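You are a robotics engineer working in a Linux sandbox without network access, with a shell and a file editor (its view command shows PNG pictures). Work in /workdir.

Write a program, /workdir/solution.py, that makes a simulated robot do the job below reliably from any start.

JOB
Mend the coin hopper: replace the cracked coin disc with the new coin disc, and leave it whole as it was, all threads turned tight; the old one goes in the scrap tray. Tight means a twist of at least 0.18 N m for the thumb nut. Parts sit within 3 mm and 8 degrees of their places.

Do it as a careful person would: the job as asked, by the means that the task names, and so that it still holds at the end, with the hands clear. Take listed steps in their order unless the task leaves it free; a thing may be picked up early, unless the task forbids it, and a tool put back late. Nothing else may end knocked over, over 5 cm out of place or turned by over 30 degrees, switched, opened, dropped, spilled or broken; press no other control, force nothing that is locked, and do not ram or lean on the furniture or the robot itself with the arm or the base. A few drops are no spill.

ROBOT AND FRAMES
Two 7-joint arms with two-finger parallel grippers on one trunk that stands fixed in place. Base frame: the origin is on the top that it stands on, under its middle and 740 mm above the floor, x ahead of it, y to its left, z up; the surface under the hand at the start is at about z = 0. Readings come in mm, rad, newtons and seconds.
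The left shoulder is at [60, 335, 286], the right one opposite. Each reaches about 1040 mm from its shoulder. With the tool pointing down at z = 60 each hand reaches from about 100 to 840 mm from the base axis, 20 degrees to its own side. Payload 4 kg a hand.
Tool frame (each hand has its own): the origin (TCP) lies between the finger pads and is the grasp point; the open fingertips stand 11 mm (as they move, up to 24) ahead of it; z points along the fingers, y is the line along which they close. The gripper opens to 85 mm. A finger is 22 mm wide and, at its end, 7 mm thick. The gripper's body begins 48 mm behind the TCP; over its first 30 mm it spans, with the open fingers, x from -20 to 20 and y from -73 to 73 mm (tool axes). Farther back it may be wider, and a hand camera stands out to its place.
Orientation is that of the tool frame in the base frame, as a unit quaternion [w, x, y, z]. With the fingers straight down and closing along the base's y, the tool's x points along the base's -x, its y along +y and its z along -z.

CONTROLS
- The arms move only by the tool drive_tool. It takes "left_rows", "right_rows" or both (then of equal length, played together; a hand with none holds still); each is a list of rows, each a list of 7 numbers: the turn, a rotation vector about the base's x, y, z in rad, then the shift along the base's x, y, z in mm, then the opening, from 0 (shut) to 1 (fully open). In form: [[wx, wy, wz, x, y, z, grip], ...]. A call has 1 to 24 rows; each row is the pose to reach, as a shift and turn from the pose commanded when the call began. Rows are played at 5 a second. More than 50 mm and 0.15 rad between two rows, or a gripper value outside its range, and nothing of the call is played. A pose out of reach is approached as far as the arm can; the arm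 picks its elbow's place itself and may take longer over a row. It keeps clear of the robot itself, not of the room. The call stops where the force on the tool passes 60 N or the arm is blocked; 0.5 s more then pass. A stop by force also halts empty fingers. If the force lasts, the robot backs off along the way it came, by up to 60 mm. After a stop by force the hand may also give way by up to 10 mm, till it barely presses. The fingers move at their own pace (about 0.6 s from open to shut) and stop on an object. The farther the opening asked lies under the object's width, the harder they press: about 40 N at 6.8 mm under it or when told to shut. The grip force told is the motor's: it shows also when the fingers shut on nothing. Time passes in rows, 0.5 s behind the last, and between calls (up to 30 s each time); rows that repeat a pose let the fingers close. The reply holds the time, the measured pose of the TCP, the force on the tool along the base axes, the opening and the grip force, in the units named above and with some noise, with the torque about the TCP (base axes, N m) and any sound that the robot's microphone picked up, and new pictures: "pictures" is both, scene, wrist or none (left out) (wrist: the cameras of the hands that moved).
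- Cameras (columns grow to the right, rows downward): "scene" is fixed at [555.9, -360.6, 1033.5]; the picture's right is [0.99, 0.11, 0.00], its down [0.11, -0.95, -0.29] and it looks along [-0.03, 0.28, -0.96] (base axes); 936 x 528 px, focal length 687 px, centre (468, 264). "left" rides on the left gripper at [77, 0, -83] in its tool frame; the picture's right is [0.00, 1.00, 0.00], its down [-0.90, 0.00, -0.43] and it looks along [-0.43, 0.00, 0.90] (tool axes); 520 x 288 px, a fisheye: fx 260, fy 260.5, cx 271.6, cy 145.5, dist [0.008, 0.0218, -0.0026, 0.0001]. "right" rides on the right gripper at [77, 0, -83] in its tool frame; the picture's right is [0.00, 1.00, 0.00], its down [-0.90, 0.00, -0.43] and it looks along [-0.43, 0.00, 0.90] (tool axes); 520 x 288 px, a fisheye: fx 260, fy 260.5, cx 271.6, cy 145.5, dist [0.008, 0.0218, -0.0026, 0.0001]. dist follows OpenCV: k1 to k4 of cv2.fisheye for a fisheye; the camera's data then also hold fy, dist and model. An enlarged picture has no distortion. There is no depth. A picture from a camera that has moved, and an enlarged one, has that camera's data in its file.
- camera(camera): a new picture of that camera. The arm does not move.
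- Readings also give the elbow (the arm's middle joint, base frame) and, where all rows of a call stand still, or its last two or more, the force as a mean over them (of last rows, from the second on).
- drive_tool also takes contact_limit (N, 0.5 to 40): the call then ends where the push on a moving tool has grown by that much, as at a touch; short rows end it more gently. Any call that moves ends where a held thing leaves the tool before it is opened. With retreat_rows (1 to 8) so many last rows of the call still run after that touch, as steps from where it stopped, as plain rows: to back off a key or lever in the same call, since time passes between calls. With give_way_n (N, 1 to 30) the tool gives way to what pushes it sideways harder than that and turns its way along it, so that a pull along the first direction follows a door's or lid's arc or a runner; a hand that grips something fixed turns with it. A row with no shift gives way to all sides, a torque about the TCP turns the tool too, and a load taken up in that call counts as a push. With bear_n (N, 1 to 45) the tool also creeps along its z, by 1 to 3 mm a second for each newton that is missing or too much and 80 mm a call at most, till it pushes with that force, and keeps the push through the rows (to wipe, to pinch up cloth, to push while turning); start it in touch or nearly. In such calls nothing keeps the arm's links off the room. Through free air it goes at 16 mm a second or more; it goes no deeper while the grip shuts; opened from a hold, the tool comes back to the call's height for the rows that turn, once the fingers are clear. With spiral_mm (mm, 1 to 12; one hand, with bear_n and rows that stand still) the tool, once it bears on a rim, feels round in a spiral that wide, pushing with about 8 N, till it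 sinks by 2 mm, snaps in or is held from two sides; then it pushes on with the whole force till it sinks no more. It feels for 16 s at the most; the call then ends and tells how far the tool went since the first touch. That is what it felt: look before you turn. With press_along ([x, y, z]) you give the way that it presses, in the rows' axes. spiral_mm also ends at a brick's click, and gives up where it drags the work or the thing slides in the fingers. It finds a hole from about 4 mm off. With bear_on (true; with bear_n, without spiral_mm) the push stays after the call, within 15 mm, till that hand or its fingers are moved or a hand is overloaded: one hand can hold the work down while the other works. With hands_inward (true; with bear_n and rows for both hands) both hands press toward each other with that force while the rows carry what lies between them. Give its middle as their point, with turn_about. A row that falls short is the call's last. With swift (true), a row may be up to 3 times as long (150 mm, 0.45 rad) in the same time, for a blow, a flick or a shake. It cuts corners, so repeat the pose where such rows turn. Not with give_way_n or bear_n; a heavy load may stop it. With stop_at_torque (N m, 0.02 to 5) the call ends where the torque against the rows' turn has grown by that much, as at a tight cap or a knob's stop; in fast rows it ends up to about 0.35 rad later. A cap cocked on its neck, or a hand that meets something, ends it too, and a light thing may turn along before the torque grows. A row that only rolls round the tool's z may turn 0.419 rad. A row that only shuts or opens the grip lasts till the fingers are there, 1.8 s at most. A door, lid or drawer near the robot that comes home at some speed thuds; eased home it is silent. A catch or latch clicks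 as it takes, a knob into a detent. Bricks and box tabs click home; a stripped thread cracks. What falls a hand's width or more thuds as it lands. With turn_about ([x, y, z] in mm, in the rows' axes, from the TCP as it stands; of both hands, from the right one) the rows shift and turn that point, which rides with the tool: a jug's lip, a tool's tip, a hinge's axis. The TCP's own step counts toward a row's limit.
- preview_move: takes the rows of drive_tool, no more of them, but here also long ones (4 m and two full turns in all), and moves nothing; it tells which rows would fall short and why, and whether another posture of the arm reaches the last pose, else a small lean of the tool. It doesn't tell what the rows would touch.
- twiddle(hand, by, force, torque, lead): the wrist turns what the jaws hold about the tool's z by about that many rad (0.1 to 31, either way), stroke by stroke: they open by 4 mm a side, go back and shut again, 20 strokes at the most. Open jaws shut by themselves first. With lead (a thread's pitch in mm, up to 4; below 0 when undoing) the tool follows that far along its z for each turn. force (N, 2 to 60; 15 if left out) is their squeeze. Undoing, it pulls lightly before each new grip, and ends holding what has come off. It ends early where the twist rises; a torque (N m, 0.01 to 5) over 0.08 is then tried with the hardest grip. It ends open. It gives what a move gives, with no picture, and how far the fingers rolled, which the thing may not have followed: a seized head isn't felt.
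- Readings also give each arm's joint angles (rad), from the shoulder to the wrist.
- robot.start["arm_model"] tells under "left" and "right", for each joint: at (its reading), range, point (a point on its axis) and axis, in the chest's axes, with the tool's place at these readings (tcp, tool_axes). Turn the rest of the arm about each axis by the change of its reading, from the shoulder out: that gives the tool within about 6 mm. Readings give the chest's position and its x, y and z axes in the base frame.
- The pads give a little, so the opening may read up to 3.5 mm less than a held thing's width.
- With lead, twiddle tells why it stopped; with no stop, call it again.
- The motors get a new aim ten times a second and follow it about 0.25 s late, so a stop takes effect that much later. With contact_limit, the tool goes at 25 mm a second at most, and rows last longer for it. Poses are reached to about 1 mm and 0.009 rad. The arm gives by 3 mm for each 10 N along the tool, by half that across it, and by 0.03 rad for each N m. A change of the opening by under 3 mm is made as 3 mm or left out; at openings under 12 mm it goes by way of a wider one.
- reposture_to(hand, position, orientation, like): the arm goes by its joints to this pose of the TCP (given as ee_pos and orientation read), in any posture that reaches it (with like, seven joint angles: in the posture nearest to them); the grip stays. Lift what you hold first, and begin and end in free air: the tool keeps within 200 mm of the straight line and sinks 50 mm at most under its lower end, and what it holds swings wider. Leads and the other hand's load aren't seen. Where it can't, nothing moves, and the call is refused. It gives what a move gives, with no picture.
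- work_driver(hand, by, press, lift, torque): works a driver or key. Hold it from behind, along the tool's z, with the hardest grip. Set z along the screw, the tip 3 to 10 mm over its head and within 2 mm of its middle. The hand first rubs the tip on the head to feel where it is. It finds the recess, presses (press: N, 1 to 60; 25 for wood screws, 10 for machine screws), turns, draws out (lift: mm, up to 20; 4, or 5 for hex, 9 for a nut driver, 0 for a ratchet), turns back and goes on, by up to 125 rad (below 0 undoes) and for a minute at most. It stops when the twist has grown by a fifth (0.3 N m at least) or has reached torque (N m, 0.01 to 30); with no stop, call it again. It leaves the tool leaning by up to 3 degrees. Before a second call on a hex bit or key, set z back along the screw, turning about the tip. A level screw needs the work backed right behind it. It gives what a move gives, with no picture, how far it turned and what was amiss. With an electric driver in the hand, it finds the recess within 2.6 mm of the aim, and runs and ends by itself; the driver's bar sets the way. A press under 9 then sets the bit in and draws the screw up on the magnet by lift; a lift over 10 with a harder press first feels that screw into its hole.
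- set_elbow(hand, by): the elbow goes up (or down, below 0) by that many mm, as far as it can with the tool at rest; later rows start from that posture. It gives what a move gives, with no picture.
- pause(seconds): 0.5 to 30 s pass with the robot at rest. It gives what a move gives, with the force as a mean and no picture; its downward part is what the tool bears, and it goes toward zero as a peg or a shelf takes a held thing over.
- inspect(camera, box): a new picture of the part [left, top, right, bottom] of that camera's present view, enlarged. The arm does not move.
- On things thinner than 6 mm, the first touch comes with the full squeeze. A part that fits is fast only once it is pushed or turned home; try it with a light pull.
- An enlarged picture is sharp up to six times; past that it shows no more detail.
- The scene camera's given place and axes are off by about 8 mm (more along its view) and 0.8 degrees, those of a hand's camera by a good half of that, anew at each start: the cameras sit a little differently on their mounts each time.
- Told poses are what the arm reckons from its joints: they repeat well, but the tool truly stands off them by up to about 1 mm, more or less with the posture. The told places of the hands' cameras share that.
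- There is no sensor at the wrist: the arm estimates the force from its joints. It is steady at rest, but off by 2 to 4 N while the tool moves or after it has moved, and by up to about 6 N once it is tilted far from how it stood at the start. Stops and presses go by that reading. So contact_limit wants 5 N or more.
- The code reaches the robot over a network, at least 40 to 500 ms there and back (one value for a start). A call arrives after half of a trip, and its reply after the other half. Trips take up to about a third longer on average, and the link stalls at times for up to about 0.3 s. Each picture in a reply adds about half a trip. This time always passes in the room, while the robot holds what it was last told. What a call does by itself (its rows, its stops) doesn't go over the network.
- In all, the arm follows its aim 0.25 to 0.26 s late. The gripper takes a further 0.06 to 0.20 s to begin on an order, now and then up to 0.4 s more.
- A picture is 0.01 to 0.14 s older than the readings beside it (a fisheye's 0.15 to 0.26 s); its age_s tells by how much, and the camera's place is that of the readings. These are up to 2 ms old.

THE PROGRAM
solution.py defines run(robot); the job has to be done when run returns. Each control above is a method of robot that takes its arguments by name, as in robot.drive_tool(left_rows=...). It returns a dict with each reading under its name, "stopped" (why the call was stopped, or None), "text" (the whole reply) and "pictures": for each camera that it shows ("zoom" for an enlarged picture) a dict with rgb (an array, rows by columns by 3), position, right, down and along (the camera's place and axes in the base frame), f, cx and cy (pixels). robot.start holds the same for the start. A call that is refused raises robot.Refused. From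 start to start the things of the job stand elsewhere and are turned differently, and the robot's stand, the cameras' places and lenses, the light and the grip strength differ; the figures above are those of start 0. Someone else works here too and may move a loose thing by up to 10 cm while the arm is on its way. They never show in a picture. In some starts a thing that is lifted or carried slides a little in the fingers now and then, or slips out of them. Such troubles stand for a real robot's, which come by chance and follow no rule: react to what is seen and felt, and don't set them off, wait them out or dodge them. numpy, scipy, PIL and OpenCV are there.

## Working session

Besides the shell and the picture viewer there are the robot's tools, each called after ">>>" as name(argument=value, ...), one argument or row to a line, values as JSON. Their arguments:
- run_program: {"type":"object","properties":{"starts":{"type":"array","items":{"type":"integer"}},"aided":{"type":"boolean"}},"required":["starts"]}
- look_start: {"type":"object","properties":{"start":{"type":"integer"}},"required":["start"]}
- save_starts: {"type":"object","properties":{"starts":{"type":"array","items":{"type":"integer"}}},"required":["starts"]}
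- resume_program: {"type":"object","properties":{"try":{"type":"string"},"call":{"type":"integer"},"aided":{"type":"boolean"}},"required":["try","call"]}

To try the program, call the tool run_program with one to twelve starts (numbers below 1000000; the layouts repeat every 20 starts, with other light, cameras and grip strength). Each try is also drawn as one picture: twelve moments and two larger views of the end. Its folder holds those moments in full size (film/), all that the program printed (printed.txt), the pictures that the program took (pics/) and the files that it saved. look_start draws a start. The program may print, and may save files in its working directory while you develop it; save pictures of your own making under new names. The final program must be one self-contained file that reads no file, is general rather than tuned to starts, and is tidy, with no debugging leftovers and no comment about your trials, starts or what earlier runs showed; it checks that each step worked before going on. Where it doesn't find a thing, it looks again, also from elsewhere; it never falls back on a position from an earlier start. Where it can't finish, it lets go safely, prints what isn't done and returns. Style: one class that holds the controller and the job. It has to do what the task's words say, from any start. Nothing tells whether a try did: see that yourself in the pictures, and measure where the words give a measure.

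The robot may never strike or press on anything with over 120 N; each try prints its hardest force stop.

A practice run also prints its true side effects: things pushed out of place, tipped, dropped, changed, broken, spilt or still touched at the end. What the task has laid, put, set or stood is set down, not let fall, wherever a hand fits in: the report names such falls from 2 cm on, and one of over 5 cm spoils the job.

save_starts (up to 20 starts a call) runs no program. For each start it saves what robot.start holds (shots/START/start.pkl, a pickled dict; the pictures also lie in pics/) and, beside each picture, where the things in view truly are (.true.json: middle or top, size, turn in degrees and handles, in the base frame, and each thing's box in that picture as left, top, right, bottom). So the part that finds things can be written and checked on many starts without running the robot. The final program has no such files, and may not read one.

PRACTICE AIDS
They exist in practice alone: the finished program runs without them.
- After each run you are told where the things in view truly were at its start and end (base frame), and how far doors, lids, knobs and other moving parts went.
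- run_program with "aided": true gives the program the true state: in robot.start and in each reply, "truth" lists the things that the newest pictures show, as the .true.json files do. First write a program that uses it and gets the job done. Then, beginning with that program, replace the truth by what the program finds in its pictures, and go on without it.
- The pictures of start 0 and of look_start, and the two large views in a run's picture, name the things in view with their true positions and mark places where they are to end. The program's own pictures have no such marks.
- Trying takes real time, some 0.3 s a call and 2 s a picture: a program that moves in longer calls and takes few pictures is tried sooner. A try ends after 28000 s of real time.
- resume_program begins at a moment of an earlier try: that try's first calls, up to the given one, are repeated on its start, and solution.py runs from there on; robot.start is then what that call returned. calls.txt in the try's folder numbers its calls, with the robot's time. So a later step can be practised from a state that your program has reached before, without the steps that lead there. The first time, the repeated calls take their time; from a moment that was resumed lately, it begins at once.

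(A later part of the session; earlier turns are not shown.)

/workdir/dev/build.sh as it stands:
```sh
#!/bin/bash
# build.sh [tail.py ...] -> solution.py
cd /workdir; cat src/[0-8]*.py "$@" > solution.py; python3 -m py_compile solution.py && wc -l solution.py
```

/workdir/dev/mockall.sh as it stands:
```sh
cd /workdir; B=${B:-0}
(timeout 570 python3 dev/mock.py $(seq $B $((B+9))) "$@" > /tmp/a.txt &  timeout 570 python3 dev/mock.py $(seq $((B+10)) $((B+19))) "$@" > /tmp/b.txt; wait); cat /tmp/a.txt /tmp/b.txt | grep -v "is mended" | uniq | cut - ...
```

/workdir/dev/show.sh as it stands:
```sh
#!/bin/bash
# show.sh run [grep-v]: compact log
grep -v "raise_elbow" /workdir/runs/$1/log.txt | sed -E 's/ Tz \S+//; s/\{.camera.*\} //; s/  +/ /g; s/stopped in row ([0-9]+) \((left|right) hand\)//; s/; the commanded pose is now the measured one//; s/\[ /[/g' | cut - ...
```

```bash
cd /workdir; bash dev/build.sh dev/tail.py; (B=60 timeout 575 bash dev/mockall.sh) 2>&1 | tail -30
```

```text
1819 solution.py
== 60 right [27.1, 13.4] t 660 cpu 9 reach 16 parks ['[446. 257.]']
== 61 right [12.8, 12.6] t 665 cpu 8 reach 8 parks ['[452. 296.]']
== 62 right [14.5, 13.0] t 670 cpu 8 reach 16 parks ['[446. 257.]']
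== 63 left [8.1, inf] t 644 cpu 8 leaf(31,1,r,5,0.1) reach 8 parks ['[ 454. -335.]']
== 64 left [6.0, 13.1] t 667 cpu 8 reach 15 parks ['[ 406. -524.]']
== 65 right [27.1, 12.9] t 687 cpu 9 reach 14 parks ['[446. 257.]'] view scrap tray 0.43
      down right cracked coin disc [828. 148.] 40
== 66 right [inf, 10.6] t 844 cpu 10 leaf(30,177,r,7,-0.2) reach 8 parks ['[ 88. 728.]']
== 67 left [16.8, 25.8] t 926 cpu 10 leaf(28,432,l,10,-0.0) reach (-32, 1, 'right') parks ['[  88. -728.]', '[  88. -728.]']
== 68 right [12.9, 6.2] t 696 cpu 8 reach 33 parks ['[446. 257.]']
== 69 right [14.2, 7.5] t 702 cpu 9 trunk(31,174,r,12,-0.2) leaf(28,297,r,10,-0.3) reach 7 parks ['[ 88. 728.]']
== 70 right [19.8, 6.1] t 712 cpu 10 reach 28 parks ['[446. 257.]']
== 71 left [12.8, 12.8] t 701 cpu 8 reach 9 parks ['[ 406. -524.]']
== 72 right [12.8, 6.7] t 681 cpu 8 reach 16 parks ['[452. 296.]']
== 73 left [21.3, 32.8] t 987 cpu 16 trunk(27,284,l,10,0.3) leaf(21,454,l,0,0.0) reach -1 parks ['[  88. -728.]', '[  88. -728.]'] roll 3.09 right call 1 roll 3.06 right call 1
== 74 right [19.8, 6.0] t 687 cpu 8 reach 27 parks ['[446. 257.]']
== 75 left [13.3, 15.8] t 714 cpu 9 trunk(36,166,l,6,0.1) reach -1 parks ['[ 436. -219.]']
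== 76 left [12.9, 12.9] t 671 cpu 8 leaf(38,137,l,7,0.1) reach 3 parks ['[ 446. -413.]']
== 77 right [12.9, 12.8] t 680 cpu 8 reach 9 parks ['[446. 257.]']
== 78 right [19.8, 18.6] t 666 cpu 8 reach 1 parks ['[446. 257.]', '[452. 296.]']
== 79 right [inf, 25.9] t 867 cpu 10 trunk(16,231,r,13,-0.2) reach 30 parks ['[ 88. 728.]']
```

>>> run_program(
  starts=[211,220,222,226,233,237],
)

```text
start 211: the program ran to its end; ended at 882 s after 389 calls; force stops 0; side effects: none; picture: runs/037_start211/film.png
truly, at the start (base frame, mm): coin disc middle [492.0, -179.0, 10.0], turned 102.0 degrees; stirrer middle [400.0, -20.0, 72.0], turned 0.0 degrees; hopper bowl middle [400.0, -20.0, 81.0], turned 0.0 degrees; spindle cap middle [400.0, -20.0, 89.0], turned 0.0 degrees; thumb nut middle [312.0, -20.0, 67.0], turned 0.0 degrees; thumb nut middle [488.0, -20.0, 67.0], turned 0.0 degrees; cracked coin disc middle [400.0, -20.0, 56.0], turned 0.0 degrees; scrap top [772.0, -11.0, 4.0], turned 10.0 degrees; coin hopper leaflet middle [510.0, 263.0, 133.0], turned 13.0 degrees
truly, at the end (base frame, mm): coin disc middle [400.0, -20.0, 56.0], turned 90.0 degrees; stirrer middle [400.0, -20.0, 72.0], turned 0.0 degrees; hopper bowl middle [401.0, -20.0, 81.0], turned 0.0 degrees; spindle cap middle [400.0, -20.0, 89.0], turned 1.0 degrees; thumb nut middle [312.0, -20.0, 67.0], turned -136.0 degrees; thumb nut middle [488.0, -20.0, 67.0], turned 66.0 degrees; cracked coin disc middle [765.0, -12.0, 14.0], turned 10.0 degrees; scrap top [772.0, -11.0, 4.0], turned 10.0 degrees; coin hopper leaflet middle [510.0, 263.0, 133.0], turned 13.0 degrees; scrap tray middle [772.0, -11.0, 18.0], turned 10.0 degrees
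Trouble: the first thumb nut slipped out of the fingers.
Trouble: the second thumb nut slipped out of the fingers.
The hopper is mended.
t 882 calls 389 pics 58 cpu 55 main right

start 220: the program ran to its end; ended at 804 s after 397 calls; force stops 0; side effects: none; picture: runs/037_start220/film.png
truly, at the start (base frame, mm): coin disc middle [713.0, -104.0, 10.0], turned 101.0 degrees; stirrer middle [500.0, -20.0, 72.0], turned 0.0 degrees; hopper bowl middle [500.0, -20.0, 81.0], turned 0.0 degrees; spindle cap middle [500.0, -20.0, 89.0], turned 0.0 degrees; thumb nut middle [412.0, -20.0, 67.0], turned 0.0 degrees; thumb nut middle [588.0, -20.0, 67.0], turned 0.0 degrees; cracked coin disc middle [500.0, -20.0, 56.0], turned 0.0 degrees; scrap top [757.0, 100.0, 4.0], turned 23.0 degrees; coin hopper leaflet middle [409.0, 181.0, 133.0], turned -2.0 degrees
truly, at the end (base frame, mm): coin disc middle [500.0, -20.0, 56.0], turned 90.0 degrees; stirrer middle [500.0, -20.0, 72.0], turned 0.0 degrees; hopper bowl middle [500.0, -20.0, 81.0], turned 0.0 degrees; spindle cap middle [500.0, -20.0, 89.0], turned 0.0 degrees; thumb nut middle [412.0, -20.0, 67.0], turned 75.0 degrees; thumb nut middle [588.0, -20.0, 67.0], turned 80.0 degrees; cracked coin disc middle [750.0, 97.0, 14.0], turned 23.0 degrees; scrap top [757.0, 100.0, 4.0], turned 23.0 degrees; coin hopper leaflet middle [409.0, 181.0, 133.0], turned -2.0 degrees; scrap tray middle [757.0, 100.0, 18.0], turned 23.0 degrees
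Trouble: the stirrer doesn't come to rest where it should.
The hopper is mended.
t 804 calls 397 pics 58 cpu 50 main right

start 222: the program ran to its end; ended at 757 s after 389 calls; force stops 0; side effects: none; picture: runs/037_start222/film.png
truly, at the start (base frame, mm): coin disc middle [562.0, -153.0, 10.0], turned 57.0 degrees; stirrer middle [400.0, -20.0, 72.0], turned 0.0 degrees; hopper bowl middle [400.0, -20.0, 81.0], turned 0.0 degrees; spindle cap middle [400.0, -20.0, 89.0], turned 0.0 degrees; thumb nut middle [312.0, -20.0, 67.0], turned 0.0 degrees; thumb nut middle [488.0, -20.0, 67.0], turned 0.0 degrees; cracked coin disc middle [400.0, -20.0, 56.0], turned 0.0 degrees; scrap top [779.0, 41.0, 4.0], turned 25.0 degrees; coin hopper leaflet middle [418.0, 174.0, 133.0], turned -4.0 degrees
truly, at the end (base frame, mm): coin disc middle [400.0, -20.0, 56.0], turned 90.0 degrees; stirrer middle [400.0, -20.0, 72.0], turned 0.0 degrees; hopper bowl middle [401.0, -20.0, 81.0], turned 1.0 degrees; spindle cap middle [400.0, -20.0, 89.0], turned 1.0 degrees; thumb nut middle [312.0, -20.0, 67.0], turned -173.0 degrees; thumb nut middle [488.0, -20.0, 67.0], turned 37.0 degrees; cracked coin disc middle [772.0, 40.0, 14.0], turned 24.0 degrees; scrap top [779.0, 41.0, 4.0], turned 25.0 degrees; coin hopper leaflet middle [418.0, 174.0, 133.0], turned -4.0 degrees
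The hopper is mended.
t 757 calls 389 pics 63 cpu 53 main right

start 226: the program ran to its end; ended at 678 s after 317 calls; force stops 0; side effects: wj hop worn is still touched; picture: runs/037_start226/film.png
truly, at the start (base frame, mm): coin disc middle [214.0, -79.0, 10.0], turned 80.0 degrees; stirrer middle [230.0, 150.0, 72.0], turned -90.0 degrees; hopper bowl middle [230.0, 150.0, 81.0], turned -90.0 degrees; spindle cap middle [230.0, 150.0, 89.0], turned -90.0 degrees; thumb nut middle [230.0, 238.0, 67.0], turned -90.0 degrees; thumb nut middle [230.0, 62.0, 67.0], turned -90.0 degrees; cracked coin disc middle [230.0, 150.0, 56.0], turned -90.0 degrees; scrap top [335.0, -233.0, 4.0], turned -107.0 degrees; coin hopper leaflet middle [417.0, 228.0, 133.0], turned -86.0 degrees; scrap tray middle [335.0, -233.0, 18.0], turned -107.0 degrees
truly, at the end (base frame, mm): coin disc middle [214.0, -79.0, 10.0], turned 80.0 degrees; stirrer middle [496.0, -281.0, 7.0], turned -138.0 degrees; hopper bowl middle [520.0, -136.0, 27.0], turned -156.0 degrees; spindle cap middle [423.0, -257.0, 10.0], turned -153.0 degrees; thumb nut middle [229.0, 342.0, 9.0], turned -104.0 degrees; thumb nut middle [376.0, -112.0, 9.0], turned -117.0 degrees; cracked coin disc middle [231.0, 193.0, 237.0], turned -86.0 degrees; scrap top [334.0, -178.0, 4.0], turned -131.0 degrees; coin hopper leaflet middle [417.0, 228.0, 133.0], turned -86.0 degrees
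Trouble: the cracked coin disc can't be put down as it is held.
Trouble: the cracked coin disc doesn't come to rest where it should.
Trouble: the cracked coin disc doesn't come to rest where it should.
Trouble: the cracked coin disc doesn't come to rest where it should.
Trouble: the cracked coin disc doesn't come to rest where it should.
Trouble: the cracked coin disc doesn't come to rest where it should.
Trouble: the cracked coin disc doesn't come to rest where it should.
Trouble: the cracked coin disc doesn't come to rest where it should.
Stopped: too many tries to lay the cracked disc in the scrap tray. Not done: lay the cracked disc in the scrap tray; fit the new coin disc; fit the stirrer; fit the spindle cap; fit the bowl; fit the first thumb nut; fit the second thumb nut; clear the hands
t 677 calls 317 pics 64 cpu 57 main right

start 233: the program ran to its end; ended at 976 s after 557 calls; force stops 0; side effects: none; picture: runs/037_start233/film.png
truly, at the start (base frame, mm): coin disc middle [211.0, -268.0, 10.0], turned 58.0 degrees; stirrer middle [180.0, 0.0, 72.0], turned -90.0 degrees; hopper bowl middle [180.0, 0.0, 81.0], turned -90.0 degrees; spindle cap middle [180.0, 0.0, 89.0], turned -90.0 degrees; thumb nut middle [180.0, 88.0, 67.0], turned -90.0 degrees; thumb nut middle [180.0, -88.0, 67.0], turned -90.0 degrees; cracked coin disc middle [180.0, 0.0, 56.0], turned -90.0 degrees; scrap top [19.0, -157.0, 4.0], turned 71.0 degrees; coin hopper leaflet middle [468.0, 68.0, 133.0], turned -82.0 degrees
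truly, at the end (base frame, mm): coin disc middle [180.0, 0.0, 56.0], turned 90.0 degrees; stirrer middle [180.0, 0.0, 72.0], turned -90.0 degrees; hopper bowl middle [180.0, 1.0, 81.0], turned -90.0 degrees; spindle cap middle [180.0, 0.0, 89.0], turned -89.0 degrees; thumb nut middle [180.0, 88.0, 67.0], turned -32.0 degrees; thumb nut middle [180.0, -88.0, 67.0], turned -28.0 degrees; cracked coin disc middle [25.0, -159.0, 14.0], turned -39.0 degrees; scrap top [19.0, -157.0, 4.0], turned 71.0 degrees; scrap tray middle [19.0, -157.0, 18.0], turned 71.0 degrees; coin hopper leaflet middle [468.0, 68.0, 133.0], turned -82.0 degrees
The hopper is mended.
t 976 calls 557 pics 52 cpu 41 main left

start 237: the program ran to its end; ended at 809 s after 385 calls; force stops 0; side effects: none; picture: runs/037_start237/film.png
truly, at the start (base frame, mm): coin disc middle [619.0, -60.0, 10.0], turned 91.0 degrees; stirrer middle [400.0, -20.0, 72.0], turned 0.0 degrees; hopper bowl middle [400.0, -20.0, 81.0], turned 0.0 degrees; spindle cap middle [400.0, -20.0, 89.0], turned 0.0 degrees; thumb nut middle [312.0, -20.0, 67.0], turned 0.0 degrees; thumb nut middle [488.0, -20.0, 67.0], turned 0.0 degrees; cracked coin disc middle [400.0, -20.0, 56.0], turned 0.0 degrees; scrap top [770.0, -24.0, 4.0], turned -21.0 degrees; coin hopper leaflet middle [406.0, 244.0, 133.0], turned 15.0 degrees
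truly, at the end (base frame, mm): coin disc middle [400.0, -20.0, 56.0], turned 90.0 degrees; stirrer middle [400.0, -20.0, 72.0], turned 0.0 degrees; hopper bowl middle [400.0, -20.0, 81.0], turned 0.0 degrees; spindle cap middle [400.0, -20.0, 89.0], turned 1.0 degrees; thumb nut middle [312.0, -20.0, 67.0], turned -103.0 degrees; thumb nut middle [488.0, -20.0, 67.0], turned 62.0 degrees; cracked coin disc middle [769.0, -24.0, 14.0], turned -1.0 degrees; scrap top [770.0, -24.0, 4.0], turned -21.0 degrees; coin hopper leaflet middle [406.0, 244.0, 133.0], turned 15.0 degrees; scrap tray middle [770.0, -24.0, 18.0], turned -21.0 degrees
Trouble: the fingers aren't on the new coin disc as they should be.
The hopper is mended.
t 809 calls 385 pics 56 cpu 46 main right
```

```bash
cd /workdir; grep -n "Done: take off the stirrer" runs/037_start226/log.txt; W=230 bash dev/show.sh 037_start226 | sed -n '/Done: take off the stirrer/,$p' | head -75
```

```text
317:>>> Done: take off the stirrer.
>>> Done: take off the stirrer.
262 580s r travel/take_route/follow 2 [495.1 -281.6 140.2] r0.60 l0.01 sw-0.04 j0.2,0.5,0.1 e [-0.6 -0.5 0.2] F [1.9, -0.4, -0.4] w 36.0 g 0.1 
263 583s r travel/take_route/follow 7 [315.2 -129.2 139.6] r0.33 l0.10 sw0.02 j0.7,0.3,-0.0 e [-0.3 -0. -0.4] F [1.4, -0.1, -0.2] w 36.0 g 0.1 
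264 586s r travel/take_route/follow 9 [230.6 154. 140.1] r0.08 l0.21 sw0.11 j1.2,0.8,-0.1 e [-0.6 1.1 0.1] F [0.7, 0.2, -2.9] w 36.0 g 0.0 
265 587s r travel/take_route/follow 3 [231.2 152.1 123.6] r0.08 l0.21 sw0.11 j1.2,0.8,-0.1 e [-0. -0.8 -0.2] F [0.2, -0.7, -1.1] w 36.0 g 0.1 
266 inspect measure/sight/zoom pic 56
 SIGHT cracked coin disc share 0.74/0.95 cpu 0.3 [230.5 150. 46. ] -89.9 lean 0.0 
267 590s r take/descend/slide 2 [231.5 152.9 106.3] r0.08 l0.21 sw0.11 j1.2,0.8,-0.1 e [0.2 0. -0.5] F [1.5, -1.3, -1.1] w 36.0 g 0.1 
268 592s r descend/lower/slide 7 {'contact_limit': 8} [231.3 152.8 79.4] r0.08 l0.21 sw0.11 j1.2,0.9,-0.1 e [-0. -0.1 0.6] F [-0.1, -0.6, -0.6] w 36.0 g 0.1 
269 594s r scrap_old_disc/take/set_jaws 1 [231.3 152.9 79.7] r0.08 l0.21 sw0.11 j1.2,0.9,-0.1 e [-0. 0. 0.9] F [0.6, -1.0, -0.1] w 24.4 g 30.9 
270 596s r take/lift_off/slide 5 [231.3 152.7 96.5] r0.08 l0.21 sw0.11 j1.2,0.8,-0.1 e [-0. -0.2 -0.3] F [-0.1, -0.1, -1.2] w 24.4 g 31.1 
271 597s r take/lift_off/slide 3 [231.6 153.4 139.3] r0.08 l0.21 sw0.11 j1.2,0.8,-0.1 e [0.3 0.5 0.5] F [1.2, -1.0, -2.1] w 24.4 g 30.9 
272 inspect lift_off/check_hold/zoom pic 57
 HOLD cracked coin disc share 0.87/0.67 [3.6 0. 33.6] lean 0.1 
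>>> Trouble: the cracked coin disc can't be put down as it is held.
273 600s r _run_code/recover/slide 2 [231.8 153.9 165.1] r0.08 l0.21 sw0.11 j1.2,0.8,-0.1 e [0.2 0.5 0.1] F [0.1, -1.1, -0.5] w 24.4 g 30.9 
274 603s r travel/take_route/follow 7 [286.6 -84.3 165.5] r0.04 l0.21 sw0.01 j0.8,0.4,0.0 e [-0.2 -0.2 0.4] F [0.3, -0.6, -0.5] w 24.4 g 30.6 
275 605s r travel/take_route/follow 4 [330.2 -208.7 165.1] r-0.00 l0.21 sw-0.05 j0.5,0.3,0.2 e [0.1 -0.4 0. ] F [0.9, 0.0, -2.4] w 24.4 g 31.1 
276 607s r travel/take_route/follow 5 [329.8 -208. 58.4] r0.00 l0.21 sw-0.07 j0.5,0.6,0.2 e [-0.3 0.3 -0.2] F [0.3, -1.7, -1.6] w 24.4 g 31.0 
277 inspect set_down/check_hold/zoom pic 58
 HOLD cracked coin disc share 0.89/0.62 [7.4 -0.5 31.9] lean 17.2 
278 610s r set_aside/set_down/slide 3 {'contact_limit': 9} [335.5 -205.8 40.6] r-0.06 l0.52 sw-0.11 j0.6,0.8,0.2 e [0.5 -0.2 0.2] F [1.0, 0.0, -1.2] w 24.4 g 30.6 
279 612s r set_down/lower/slide 4 {'contact_limit': 6} [335.7 -205.2 35.5] r-0.06 l0.51 sw-0.11 j0.6,0.8,0.2 e [0.7 0.4 8.1] F [0.5, -0.4, 1.1] w 24.4 g 31.0 STOP : the force on the tool changed by as much as was asked; the comman
280 614s r set_down/lower/slide 4 {'contact_limit': 9} [335.7 -205.4 35.2] r-0.05 l0.51 sw-0.10 j0.5,0.8,0.2 e [0.7 0.2 12.8] F [0.2, -0.5, -0.4] w 24.4 g 30.9 STOP : the force on the tool changed by as much as was asked; the comm
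>>> Trouble: the cracked coin disc doesn't come to rest where it should.
281 616s r _run_code/recover/slide 4 [335.3 -205.5 95.6] r-0.05 l0.51 sw-0.10 j0.6,0.7,0.2 e [-0.4 -0.1 0.4] F [2.6, -1.5, -1.5] w 24.4 g 30.8 
282 619s r travel/take_route/follow 12 [324.9 -200.9 56.7] r1.18 l0.51 sw-0.00 j0.9,0.7,0.0 e [-0.6 -0. 0.3] F [1.0, -0.1, -1.3] w 24.4 g 30.5 
283 inspect set_down/check_hold/zoom pic 59
 HOLD cracked coin disc share 0.89/0.62 [7.4 -0.5 31.8] lean 0.5 
284 622s r set_aside/set_down/slide 2 {'contact_limit': 9} [325.4 -200.5 40.3] r1.18 l0.51 sw-0.02 j0.9,0.7,0.1 e [-0.1 0.3 -0.1] F [0.2, -0.3, -0.9] w 24.4 g 30.5 
285 624s r set_down/lower/slide 4 {'contact_limit': 6} [325.6 -200.2 35.5] r1.18 l0.51 sw-0.02 j0.9,0.7,0.1 e [0.1 0.6 8.1] F [0.6, -1.6, -0.6] w 24.4 g 30.9 STOP : the force on the tool changed by as much as was asked; the comman
286 625s r set_down/lower/slide 4 {'contact_limit': 9} [325.7 -200.4 35.3] r1.17 l0.51 sw-0.02 j0.9,0.7,0.1 e [0.2 0.4 12.9] F [1.6, -1.2, -1.7] w 24.4 g 30.9 STOP : the force on the tool changed by as much as was asked; the comma
>>> Trouble: the cracked coin disc doesn't come to rest where it should.
287 627s r _run_code/recover/slide 4 [325.9 -201.6 96. ] r1.17 l0.51 sw0.00 j0.9,0.6,0.0 e [0.2 -1.2 0.7] F [0.3, -1.0, -0.3] w 24.4 g 30.7 
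288 629s r travel/take_route/follow 3 [325.2 -201.5 56.2] r1.17 l0.52 sw-0.01 j0.9,0.7,0.0 e [-0.3 -0.7 -0.2] F [0.9, -0.8, -1.2] w 24.4 g 30.2 
289 inspect set_down/check_hold/zoom pic 60
 HOLD cracked coin disc share 0.89/0.61 [7.4 -0.4 31.8] lean 0.5 
290 631s r set_aside/set_down/slide 2 {'contact_limit': 9} [325.7 -201. 40.6] r1.16 l0.51 sw-0.01 j0.9,0.7,0.1 e [0.1 -0.2 0.3] F [0.5, -1.0, -0.5] w 24.4 g 30.8 
291 633s r set_down/lower/slide 4 {'contact_limit': 6} [325.6 -201.3 35.3] r1.16 l0.51 sw-0.02 j0.9,0.7,0.1 e [0. -0.5 8. ] F [0.9, -1.2, 0.0] w 24.4 g 30.5 STOP : the force on the tool changed by as much as was asked; the command
292 635s r set_down/lower/slide 4 {'contact_limit': 9} [325.6 -201.2 35.4] r1.16 l0.51 sw-0.02 j0.9,0.7,0.1 e [0. -0.4 13.1] F [2.0, 0.2, 0.0] w 24.4 g 30.8 STOP : the force on the tool changed by as much as was asked; the command
>>> Trouble: the cracked coin disc doesn't come to rest where it should.
293 637s r _run_code/recover/slide 5 [325.8 -200.8 95. ] r1.16 l0.51 sw0.01 j0.9,0.6,0.0 e [0.2 0.4 -0.4] F [0.9, -0.1, -1.8] w 24.4 g 31.2 
294 639s r travel/take_route/follow 3 [325.2 -200.6 56.4] r1.17 l0.52 sw-0.00 j0.9,0.7,0.0 e [-0.3 0.2 0.1] F [0.4, -0.3, -0.1] w 24.4 g 30.9 
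295 inspect set_down/check_hold/zoom pic 61
 HOLD cracked coin disc share 0.88/0.61 [7.4 -0.4 31.8] lean 0.5 
296 642s r set_aside/set_down/slide 2 {'contact_limit': 9} [325.8 -200.5 40.1] r1.17 l0.52 sw-0.01 j0.9,0.7,0.0 e [0.2 0.3 -0.2] F [1.1, -1.2, -1.7] w 24.4 g 30.6 
297 643s r set_down/lower/slide 4 {'contact_limit': 6} [325.8 -200.4 35.7] r1.17 l0.52 sw-0.01 j0.9,0.7,0.0 e [0.2 0.4 8.4] F [1.7, 0.4, -0.7] w 24.4 g 31.3 STOP : the force on the tool changed by as much as was asked; the command
298 645s r set_down/lower/slide 4 {'contact_limit': 9} [326.1 -200.1 35.5] r1.17 l0.52 sw-0.01 j0.9,0.7,0.0 e [0.5 0.7 13.2] F [1.3, -0.6, 0.1] w 24.4 g 30.5 STOP : the force on the tool changed by as much as was asked; the comman
>>> Trouble: the cracked coin disc doesn't come to rest where it should.
299 646s r _run_code/recover/slide 4 [325.4 -200.5 95.6] r1.17 l0.52 sw0.02 j0.9,0.6,-0.0 e [-0.7 -0.4 0.1] F [0.2, -0.6, -2.2] w 24.4 g 30.7 
300 648s r travel/take_route/follow 3 [325. -201.6 55.5] r1.17 l0.51 sw0.01 j0.9,0.7,0.0 e [-0.6 -0.8 -0.8] F [1.1, -0.4, -1.3] w 24.4 g 31.0 
301 inspect set_down/check_hold/zoom pic 62
 HOLD cracked coin disc share 0.87/0.61 [7.5 -0.4 31.7] lean 0.4 
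302 651s r set_aside/set_down/slide 2 {'contact_limit': 9} [324.9 -200.7 40.6] r1.17 l0.52 sw0.00 j0.9,0.7,0.0 e [-0.7 -0. 0.4] F [0.6, -1.4, -0.9] w 24.4 g 30.9 
303 652s r set_down/lower/slide 4 {'contact_limit': 6} [325. -200.1 35. ] r1.17 l0.52 sw-0.00 j0.9,0.7,0.0 e [-0.6 0.6 7.8] F [1.0, -2.0, -0.7] w 24.4 g 31.2 STOP : the force on the tool changed by as much as was asked; the comman
304 654s r set_down/lower/slide 4 {'contact_limit': 9} [325.2 -200.6 35.1] r1.17 l0.52 sw-0.00 j0.9,0.7,0.0 e [-0.4 0.1 12.9] F [0.7, -1.2, -2.2] w 24.4 g 30.9 STOP : the force on the tool changed by as much as was asked; the comm
>>> Trouble: the cracked coin disc doesn't come to rest where it should.
305 656s r _run_code/recover/slide 4 [325.5 -200.9 95.6] r1.17 l0.52 sw0.02 j0.8,0.6,-0.0 e [0.3 -0.3 0.5] F [0.8, -1.5, -1.8] w 24.4 g 30.3 
306 658s r travel/take_route/follow 3 [325.5 -201.1 56.2] r1.17 l0.52 sw0.01 j0.9,0.7,0.0 e [-0.1 -0.4 -0. ] F [1.4, -1.1, -3.0] w 24.4 g 30.8 
307 inspect set_down/check_hold/zoom pic 63
 HOLD cracked coin disc share 0.87/0.61 [6.9 -0.3 31.5] lean 0.4 
308 660s r set_aside/set_down/slide 2 {'contact_limit': 9} [326.5 -200.3 39.9] r1.15 l0.52 sw0.01 j0.9,0.7,0.0 e [0.6 0. 0.1] F [0.9, -0.7, -1.1] w 24.4 g 30.5 
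309 662s r set_down/lower/slide 4 {'contact_limit': 6} [326. -200.9 34.8] r1.15 l0.52 sw0.01 j0.9,0.7,0.0 e [0.1 -0.6 8. ] F [0.0, 0.9, 0.2] w 24.4 g 30.7 STOP : the force on the tool changed by as much as was asked; the commanded
310 664s r set_down/lower/slide 4 {'contact_limit': 9} [326.3 -200.6 34.8] r1.15 l0.52 sw0.01 j0.9,0.7,0.0 e [0.4 -0.3 13. ] F [-0.1, 0.7, 1.4] w 24.4 g 30.9 STOP : the force on the tool changed by as much as was asked; the comman
>>> Trouble: the cracked coin disc doesn't come to rest where it should.
311 665s r let_go/recover/slide 4 [326. -200.2 95.2] r1.15 l0.52 sw0.03 j0.8,0.6,-0.0 e [-0.3 0.4 0.4] F [1.0, -1.8, -1.6] w 24.4 g 31.1 
312 667s r travel/take_route/follow 3 [325.1 -200.1 55.6] r1.16 l0.52 sw0.02 j0.8,0.7,-0.0 e [-0.6 0.3 -0.2] F [0.4, -0.8, -1.1] w 24.4 g 31.3 
313 inspect set_down/check_hold/zoom pic 64
 HOLD cracked coin disc share 0.86/0.61 [6.9 -0.3 31.5] lean 0.2 
314 670s r set_aside/set_down/slide 2 {'contact_limit': 9} [325.3 -200.1 39.5] r1.17 l0.52 sw0.02 j0.9,0.7,0.0 e [-0.4 0.2 -0.3] F [0.0, -1.1, -1.2] w 24.4 g 30.7 
315 671s r set_down/lower/slide 4 {'contact_limit': 6} [325.6 -200.4 34.8] r1.17 l0.52 sw0.02 j0.9,0.7,0.0 e [-0.1 -0.1 8. ] F [0.5, 0.1, -0.1] w 24.4 g 30.8 STOP : the force on the tool changed by as much as was asked; the comman
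316 673s r set_down/lower/slide 4 {'contact_limit': 9} [325.7 -200.7 34.6] r1.17 l0.52 sw0.02 j0.8,0.7,0.0 e [-0. -0.4 12.8] F [0.1, -0.5, -0.6] w 24.4 g 31.0 STOP : the force on the tool changed by as much as was asked; the comma
>>> Trouble: the cracked coin disc doesn't come to rest where it should.
317 677s r travel/take_route/follow 16 [230.9 190.4 260.2] r-0.00 l0.00 sw0.15 j1.1,0.6,-0.2 e [0.4 0.4 0.2] F [1.5, -1.2, -1.1] w 24.4 g 30.5 
>>> Stopped: too many tries to lay the cracked disc in the scrap tray. Not done: lay the cracked disc in the scrap tray; fit the new coin disc; fit the stirrer; fit the spindle cap; fit the bowl; fit the first thumb nut; fit the s
```

View /workdir/runs/037_start226/film.png

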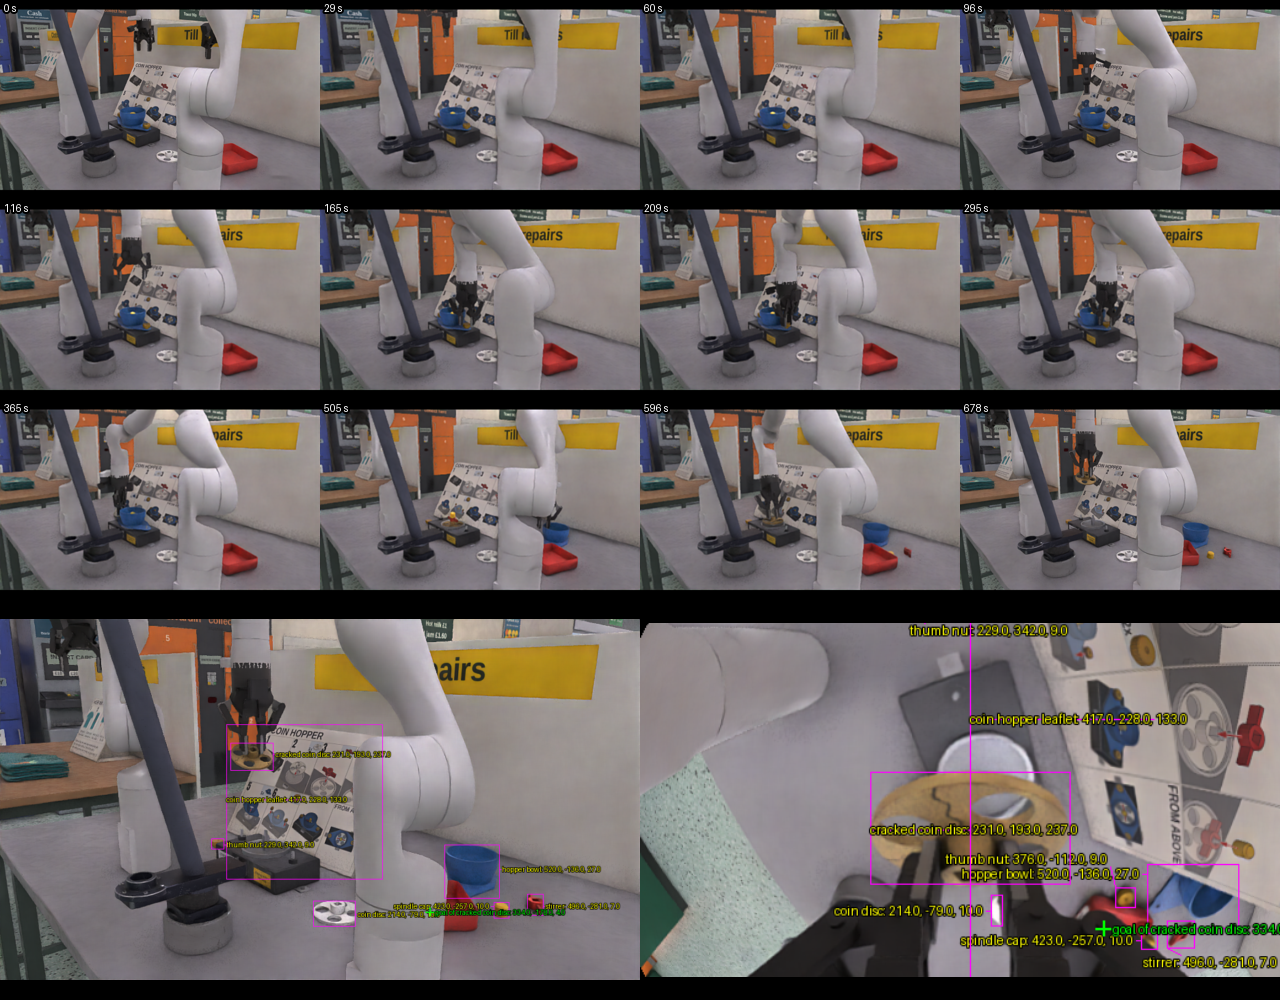

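```bash
cd /workdir; W=200 bash dev/show.sh 037_start226 | sed -n '1,/Done: find the new disc/p' | grep -E ">>>|SIGHT|CAL|LEAFLET|pic " | head -90
```

```text
1 camera _run_code/survey/picture pic 1
2 camera _run_code/survey/picture pic 2
3 camera _run_code/survey/picture pic 3
4 inspect spot/sight/zoom pic 4
 SIGHT hopper share 0.38/0.73 cpu 1.5 NONE
5 inspect spot/sight/zoom pic 5
 SIGHT hopper share 0.24/0.92 cpu 1.5 NONE
6 inspect spot/sight/zoom pic 6
 SIGHT hopper share 0.20/0.71 cpu 1.4 NONE
12 camera _run_code/survey/picture pic 7
13 camera _run_code/survey/picture pic 8
14 camera _run_code/survey/picture pic 9
15 inspect spot/sight/zoom pic 10
 SIGHT hopper share 0.37/0.73 cpu 1.5 NONE
16 inspect spot/sight/zoom pic 11
 SIGHT hopper share 0.22/0.94 cpu 1.6 NONE
17 inspect spot/sight/zoom pic 12
 SIGHT hopper share 0.19/0.71 cpu 1.6 NONE
18 inspect spot/sight/zoom pic 13
 SIGHT hopper share 0.88/0.80 cpu 1.7 [234.6 152.2 0.8] -89.7 lean 0.3 
 LEAFLET True [np.float64(0.7584745762711864), np.float64(0.6820809248554913)] [318.6 214.2] []
>>> Done: find the hopper.
19 camera _run_code/prepare/picture pic 14
20 inspect spot/sight/zoom pic 15
 SIGHT new coin disc share 0.74/1.03 cpu 0.3 [205.2 -83.5 8.6] -10.3 lean 0.8 
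21 inspect spot/sight/zoom pic 16
 SIGHT scrap tray share 0.40/1.01 cpu 0.1 NONE
22 inspect spot/sight/zoom pic 17
 SIGHT scrap tray share 0.26/0.99 cpu 0.2 NONE
23 inspect spot/sight/zoom pic 18
 SIGHT scrap tray share 0.27/1.00 cpu 0.1 NONE
29 inspect calibrate/sight/zoom pic 19
 SIGHT hopper share 0.93/0.82 cpu 2.8 [232. 148.2 -2.6] -90.3 lean 0.3 
32 inspect calibrate/sight/zoom pic 20
 SIGHT hopper share 0.91/0.77 cpu 1.5 [229.9 149.4 0. ] -90.2 lean 0.1 
34 inspect calibrate/sight/zoom pic 21
 SIGHT hopper share 0.93/0.81 cpu 1.5 [231. 150.1 -0.2] -90.2 lean 0.1 
40 inspect calibrate/sight/zoom pic 22
 SIGHT hopper share 0.95/0.80 cpu 1.5 [229.9 149.8 0. ] -90.2 lean 0.1 
 CAL [0.7 1.1 -2.6] [0.3 0.2 -0.2] [230.5 150. -0. ] 
>>> Done: calibrate the hand camera.
41 camera find_spares/find/picture pic 23
42 camera find_spares/find/picture pic 24
43 inspect spot/sight/zoom pic 25
 SIGHT scrap tray share 0.37/1.01 cpu 0.1 NONE
44 inspect spot/sight/zoom pic 26
 SIGHT scrap tray share 0.22/0.99 cpu 0.1 NONE
45 inspect spot/sight/zoom pic 27
 SIGHT scrap tray share 0.18/1.01 cpu 0.2 NONE
49 camera find_spares/find/picture pic 28
 SIGHT scrap tray share 0.00/0.00 cpu 0.0 NONE
50 inspect spot/sight/zoom pic 29
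 SIGHT scrap tray share 0.23/0.63 cpu 0.4 NONE
51 inspect spot/sight/zoom pic 30
 SIGHT scrap tray share 0.23/0.60 cpu 0.4 NONE
52 camera find_spares/find/picture pic 31
53 inspect spot/sight/zoom pic 32
 SIGHT scrap tray share 0.41/1.01 cpu 0.1 NONE
54 inspect spot/sight/zoom pic 33
 SIGHT scrap tray share 0.25/0.99 cpu 0.1 NONE
55 inspect spot/sight/zoom pic 34
 SIGHT scrap tray share 0.24/1.01 cpu 0.2 NONE
57 camera find_spares/find/picture pic 35
 SIGHT scrap tray share 0.00/0.00 cpu 0.0 NONE
58 inspect spot/sight/zoom pic 36
 SIGHT scrap tray share 0.21/0.61 cpu 0.4 NONE
59 inspect spot/sight/zoom pic 37
 SIGHT scrap tray share 0.61/0.55 cpu 0.4 [619.6 93.7 15.8] -19.3 lean 0.2 
>>> Done: find the new disc and the tray.
```

```bash
cd /workdir; cat src/30_vision.py
```

```text
# ---------------------------------------------------------------- pictures

def make_view(picture, correction=np.eye(4)):
    """A picture with its camera; the correction is the camera's true pose in the told one."""
    told = np.eye(4)
    told[:3, :3] = Rotation.from_matrix(
        np.column_stack([picture[axis] for axis in ("right", "down", "along")])).as_matrix()
    told[:3, 3] = picture["position"]
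    return Record(rgb=cv2.GaussianBlur(np.float32(picture["rgb"]), (0, 0), 0.7), told=told,
                  pose=told @ correction, dist=picture.get("dist"), hidden=[],
                  focal=np.array([picture["f"], picture.get("fy", picture["f"])]),
                  centre=np.array([picture["cx"], picture["cy"]]) - 0.5)


def project(view, points, camera=None):
    local = carry(inv(view.pose if camera is None else camera), points)
    if view.dist is None:
        flat = local[..., :2] / np.maximum(local[..., 2:], 1e-3)
    else:
        angle = np.arctan2(norm(local[..., :2], axis=-1, keepdims=True), local[..., 2:])
        flat = unit(local[..., :2]) * angle * np.polyval([*view.dist[::-1], 1], angle ** 2)
    return flat * view.focal + view.centre


def inside(view, pixels, margin=2):
    size = np.array(view.rgb.shape[1::-1])
    return ((pixels >= margin) & (pixels <= size - 1 - margin)).all(-1)


def sample(image, pixels):
    """Interpolated values at an array (rows, columns, 2) of pixels; zero outside the image."""
    return cv2.remap(image, np.float32(np.clip(pixels, -9, 9999)), None, cv2.INTER_LINEAR)


def pixels_per_mm(view, point):
    return view.focal[0] / norm(point - view.pose[:3, 3])


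def contours(solid, camera):
    """The edges along which a drum turns away from a camera, if that sees it from the side."""
    towards = unit(carry(solid.inverse, camera))
    if not solid.drum or abs(towards[2]) > 0.7:
        return []
    side, along = solid.half[0] * unit(np.cross(UP, towards)), solid.half[1] * UP
    return [line(*carry(inv(solid.inverse), [point - along, point + along]), spacing=0.7)
            for point in (side, -side)]


def visible_edges(view, shape, pose, every=1):
    """The rows of a shape's edges that face the camera and that nothing covers."""
    camera = view.pose[:3, 3]
    sides = [side for solid in shape.solids for side in contours(solid, carry(inv(pose), camera))]
    edges = np.vstack([shape.edges, *sides])[::every]
    points = carry(pose, edges[:, :3])
    towards = unit(camera - points)
    facing = ((edges[:, 6:] @ pose[:3, :3].T) * towards).sum(1) >= 0
    rays = points[:, None] + towards[:, None] * np.geomspace(1.5, 110, 40)[:, None]
    depths = np.minimum(np.arange(30, 190, 3), norm(points - camera, axis=1)[:, None] - 1.5)
    clear = (distance(shape.solids, carry(inv(pose), rays)).min(1) > -0.2) \
        & (distance(view.hidden, camera - towards[:, None] * depths[..., None]).min(1) > 0.5)
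    return edges[facing & clear]


def edge_normals(view, edges, pose):
    """Where edges fall in the picture, and the directions across them there."""
    pixels = project(view, carry(pose, edges[:, :3]))
    along = unit(project(view, carry(pose, edges[:, :3] + 0.2 * edges[:, 3:6])) - pixels)
    return pixels, np.column_stack([-along[:, 1], along[:, 0]])


def edge_field(view, blur):
    """Edge directions as complex numbers of the doubled angle, alike for weak and strong edges."""
    rgb = cv2.GaussianBlur(view.rgb, (0, 0), max(0.4, blur / 3))
    slope = (cv2.Sobel(rgb, -1, 1, 0) + 1j * cv2.Sobel(rgb, -1, 0, 1)) / 8
    power = (np.abs(slope) ** 2).sum(2)
    field = (slope ** 2).sum(2) / (power + 4 * np.median(power) + 6)
    return cv2.GaussianBlur(np.float32(np.dstack([field.real, field.imag])), (0, 0), blur)


def search(view, shape, poses, offsets, step, count=3, apart=0):
    """The poses, each tried at all offsets, at which a shape's edges lie best on the picture's."""
    if not len(offsets):
        return []
    centre = poses[0][:3, 3] + offsets.mean(0)
    field = edge_field(view, max(0.7, 0.45 * step * pixels_per_mm(view, centre)))
    scores = np.zeros((len(poses), len(offsets)))
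    for row, pose in zip(scores, poses):
        middle = shifted(pose, offsets.mean(0))
        edges = visible_edges(view, shape, middle, len(shape.edges) // 160 + 1)
        if len(edges) < 10:
            continue
        doubled = (edge_normals(view, edges, middle)[1] @ [1, 1j]) ** 2
        for first in range(0, len(offsets), 4000):
            points = carry(pose, edges[:, :3]) + offsets[first:first + 4000, None]
            values = sample(field, project(view, points))
            row[first:first + 4000] = (values[..., 0] @ doubled.real
                                       + values[..., 1] @ doubled.imag) / len(edges)
    best = []
    for _ in range(count):
        which, where = np.unravel_index(scores.argmax(), scores.shape)
        if scores[which, where] < 0 and best:
            break
        best.append(shifted(poses[which], offsets[where]))
        alike = np.array(poses)[:, :3, 2] @ poses[which][:3, 2] > 0.992
        scores[np.ix_(alike, norm(offsets - offsets[where], axis=1) < max(apart, 1.6 * step))] = -1
    return best


def find_edges(view, pixels, normals, reach):
    """How far along its normal the nearest clear edge lies from each pixel, and its strength."""
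    steps = np.arange(-math.ceil(reach) - 2, math.ceil(reach) + 2.1, 0.5)
    line = pixels[:, None] + normals[:, None] * steps[:, None]
    aside = 1.5 * (normals @ [[0, 1], [-1, 0]])[:, None]
    left, middle, right = (sample(view.rgb, line + k * aside) for k in (-1, 0, 1))
    colour = (left + middle + right) / 3
    slope = norm(colour[:, 2:] - colour[:, :-2], axis=2)
    slope = np.maximum(slope - 0.25 * norm(left - right, axis=2)[:, 1:-1], 0)
    before, here, after = slope[:, :-2], slope[:, 1:-1], slope[:, 2:]
    steps = steps[2:-2]
    merit = np.sqrt(here) * ((here >= before) & (here > after)) * np.exp(-(steps / reach) ** 2)
    index = np.arange(len(pixels)), merit.argmax(1)
    bend = before[index] - 2 * here[index] + after[index]
    fine = np.clip(0.25 * (before[index] - after[index]) / np.minimum(bend, -1e-6), -0.5, 0.5)
    return steps[index[1]] + fine, here[index] * (merit[index] > 0)


def fit(view, shape, pose, freedom, reach=2.5):
    """Pull a shape onto the picture's edges.

    freedom gives the spread allowed in each of the six ways that the shape may shift and turn.
    The result holds the pose and the share of the edges in view that the picture bears out.
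    """
    freedom = np.array([*freedom[:5], freedom[5] if shape.period else 1e-5])
    scale = pixels_per_mm(view, pose[:3, 3])
    state = np.zeros(6)

    def posed(values):
        return pose @ motion(values * freedom)

    for width in reach * np.array([1, 1, 0.6, 0.4, 0.25, 0.15, 0.1, 0.1]):
        width = max(2.0, width * scale)
        edges = visible_edges(view, shape, posed(state))
        pixels, normals = edge_normals(view, edges, posed(state))
        shown = inside(view, pixels, width + 3)
        if shown.sum() < 15:
            return Record(pose=pose, share=0.0, shown=0.0)
        edges, pixels, normals = edges[shown], pixels[shown], normals[shown]
        gap, strength = find_edges(view, pixels, normals, width)
        slopes = np.column_stack([
            ((project(view, carry(posed(state + nudge), edges[:, :3])) - pixels) * normals).sum(1)
            for nudge in np.eye(6) * 1e-3]) * 1e3
        change = np.zeros(6)
        for spread in (0.7, 0.4, 0.3):
            miss = (gap - slopes @ change) / (spread * width)
            weight = strength ** 2 / (strength ** 2 + 25) / (1 + miss ** 2) ** 2 / width ** 2
            change = np.linalg.solve(slopes.T @ (slopes * weight[:, None]) + np.eye(6),
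                                     slopes.T @ (gap * weight) - state)
        state += change
    good = (np.abs(gap - slopes @ change) < max(0.8, 0.2 * scale)) & (strength > 2.0)
    expected = len(shape.edges) - shape.edges[:, 6:].any(1).sum() / 2
    return Record(pose=posed(state), share=good.mean(), shown=len(edges) / expected,
                  points=edges[good, :3])


def colour_mask(view, colour):
    """Where a wide picture has a colour, judged against the grey of the table."""
    hue, saturation, value = cv2.split(cv2.cvtColor(
        view.rgb / np.float32(np.median(view.rgb.reshape(-1, 3), axis=0) + 1), cv2.COLOR_RGB2HSV))
    if colour == "white":
        return np.float32((saturation < 0.25) & (value > 1.15))
    middle, spread, least = {"blue": (210, 30, 0.3), "yellow": (48, 18, 0.4),
                             "red": (0, 18, 0.35), "tan": (38, 22, 0.2)}[colour]
    return np.float32((np.abs(wrap(hue - middle, 360)) < spread) & (saturation > least))


def turned_copies(shape, pose, spread=TURN):
    """A pose turned about its upright, finely enough for a search, up to spread either way."""
    span = min(spread, shape.period / 2)
    count = math.ceil(span * min(shape.radius, 150) / shape.step / 1.4)
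    return [pose @ frame(yaw=span * k / max(count, 1))
            for k in range(-count, count + (span < shape.period / 2 or not count))]


def tumbled_copies(shape, pose):
    """A pose leaning every way about the thing's middle; only round parts fall right over."""
    middle = frame(shape.height / 2 * UP)
    leans = grid(30 / shape.radius, 8 / shape.radius) if shape.period else grid(TURN / 2, 0.17)
    return [pose @ middle @ motion([0, 0, 0, *lean]) @ inv(middle) for lean in leans]


def locate(view, shape, pose, reach, freedom):
    """The best fit of a shape within some reach of a pose."""
    step = max(min(shape.step, 2), 1.5 / pixels_per_mm(view, pose[:3, 3]))
    if freedom is TUMBLED:
        guesses, count, apart = tumbled_copies(shape, pose), 30, 0
    else:
        depths = 8 * np.arange(-round(freedom[2] / 5), round(freedom[2] / 5) + 1)
        guesses = [shifted(pose, depth * unit((pose - view.pose)[:3, 3])) for depth in depths]
        count, apart = 3, 0
    poses = [turned for guess in guesses
             for turned in turned_copies(shape, guess, reach / min(shape.radius, 100))]
    starts = [pose] + search(view, shape, poses, grid(reach, step), step, count, apart)
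    return max((fit(view, shape, start, freedom, 1.3 * step) for start in starts),
               key=lambda result: (result.share - 0.4) * result.shown)


def coloured_places(view, shape, places):
    """Those places on the table at which a wide picture has a thing's colour."""
    size = 0.4 * shape.radius * pixels_per_mm(view, places.mean(0))
    amount = cv2.GaussianBlur(colour_mask(view, shape.colour), (0, 0), size)
    pixels = project(view, places + UP * shape.height / 2)
    found = np.concatenate([sample(amount, some[None])[0]
                            for some in np.array_split(pixels, len(pixels) // 30000 + 1)])
    return places[found > shape.tint]


def in_sight(view, places, solids):
    """Those places that none of the solids hides from the camera."""
    starts, gone = places + 10 * UP, np.zeros(len(places))
    rays = view.pose[:3, 3] - starts
    for _ in range(20):
        room = distance(solids, starts + unit(rays) * gone[:, None]) - 5
        gone = np.minimum(gone + np.maximum(room, 0), norm(rays, axis=1))
    return places[room > 1]


def grounded(view, shape, pose, floor=0):
    """A pose slid along the line of sight till it rests on a floor; level, if it nearly is."""
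    middle = frame(0.7 * shape.height * UP)
    if lean_of(pose) < 0.12:
        pose = swung(pose @ middle, UP) @ inv(middle)
    sight = (pose @ middle - view.pose)[:3, 3]
    return shifted(pose, sight * (floor - lowest(shape, pose)) / sight[2])


def solve_hand_eye(sightings, guess, shape):
    """The camera's true pose in its told one, and the pose of a thing seen from several sides.

    Each sighting is a told camera pose and the pose of the thing in that camera's axes.
    """
    middle = frame((0, 0, 0.75 * shape.height))
    lean_error = max(0.0015, 0.15 / shape.radius)

    def thing(values):
        return shifted(guess @ frame(yaw=values[8]), (*values[6:8], 0))

    def misses(values):
        rows = [values[:3] / 5, values[3:6] / 0.008]
        for told, relative in sightings:
            seen, wanted = told @ motion(values[:6]) @ relative @ middle, thing(values) @ middle
            rows += [(seen - wanted)[:3, 3] / 0.25, turn_between(wanted, seen) / lean_error]
        return np.concatenate(rows)

    result = least_squares(misses, np.zeros(9), x_scale=[1] * 3 + [0.01] * 3 + [1, 1, 0.01])
    return motion(result.x[:6]), thing(result.x), np.abs(result.fun[6:]).max()
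```

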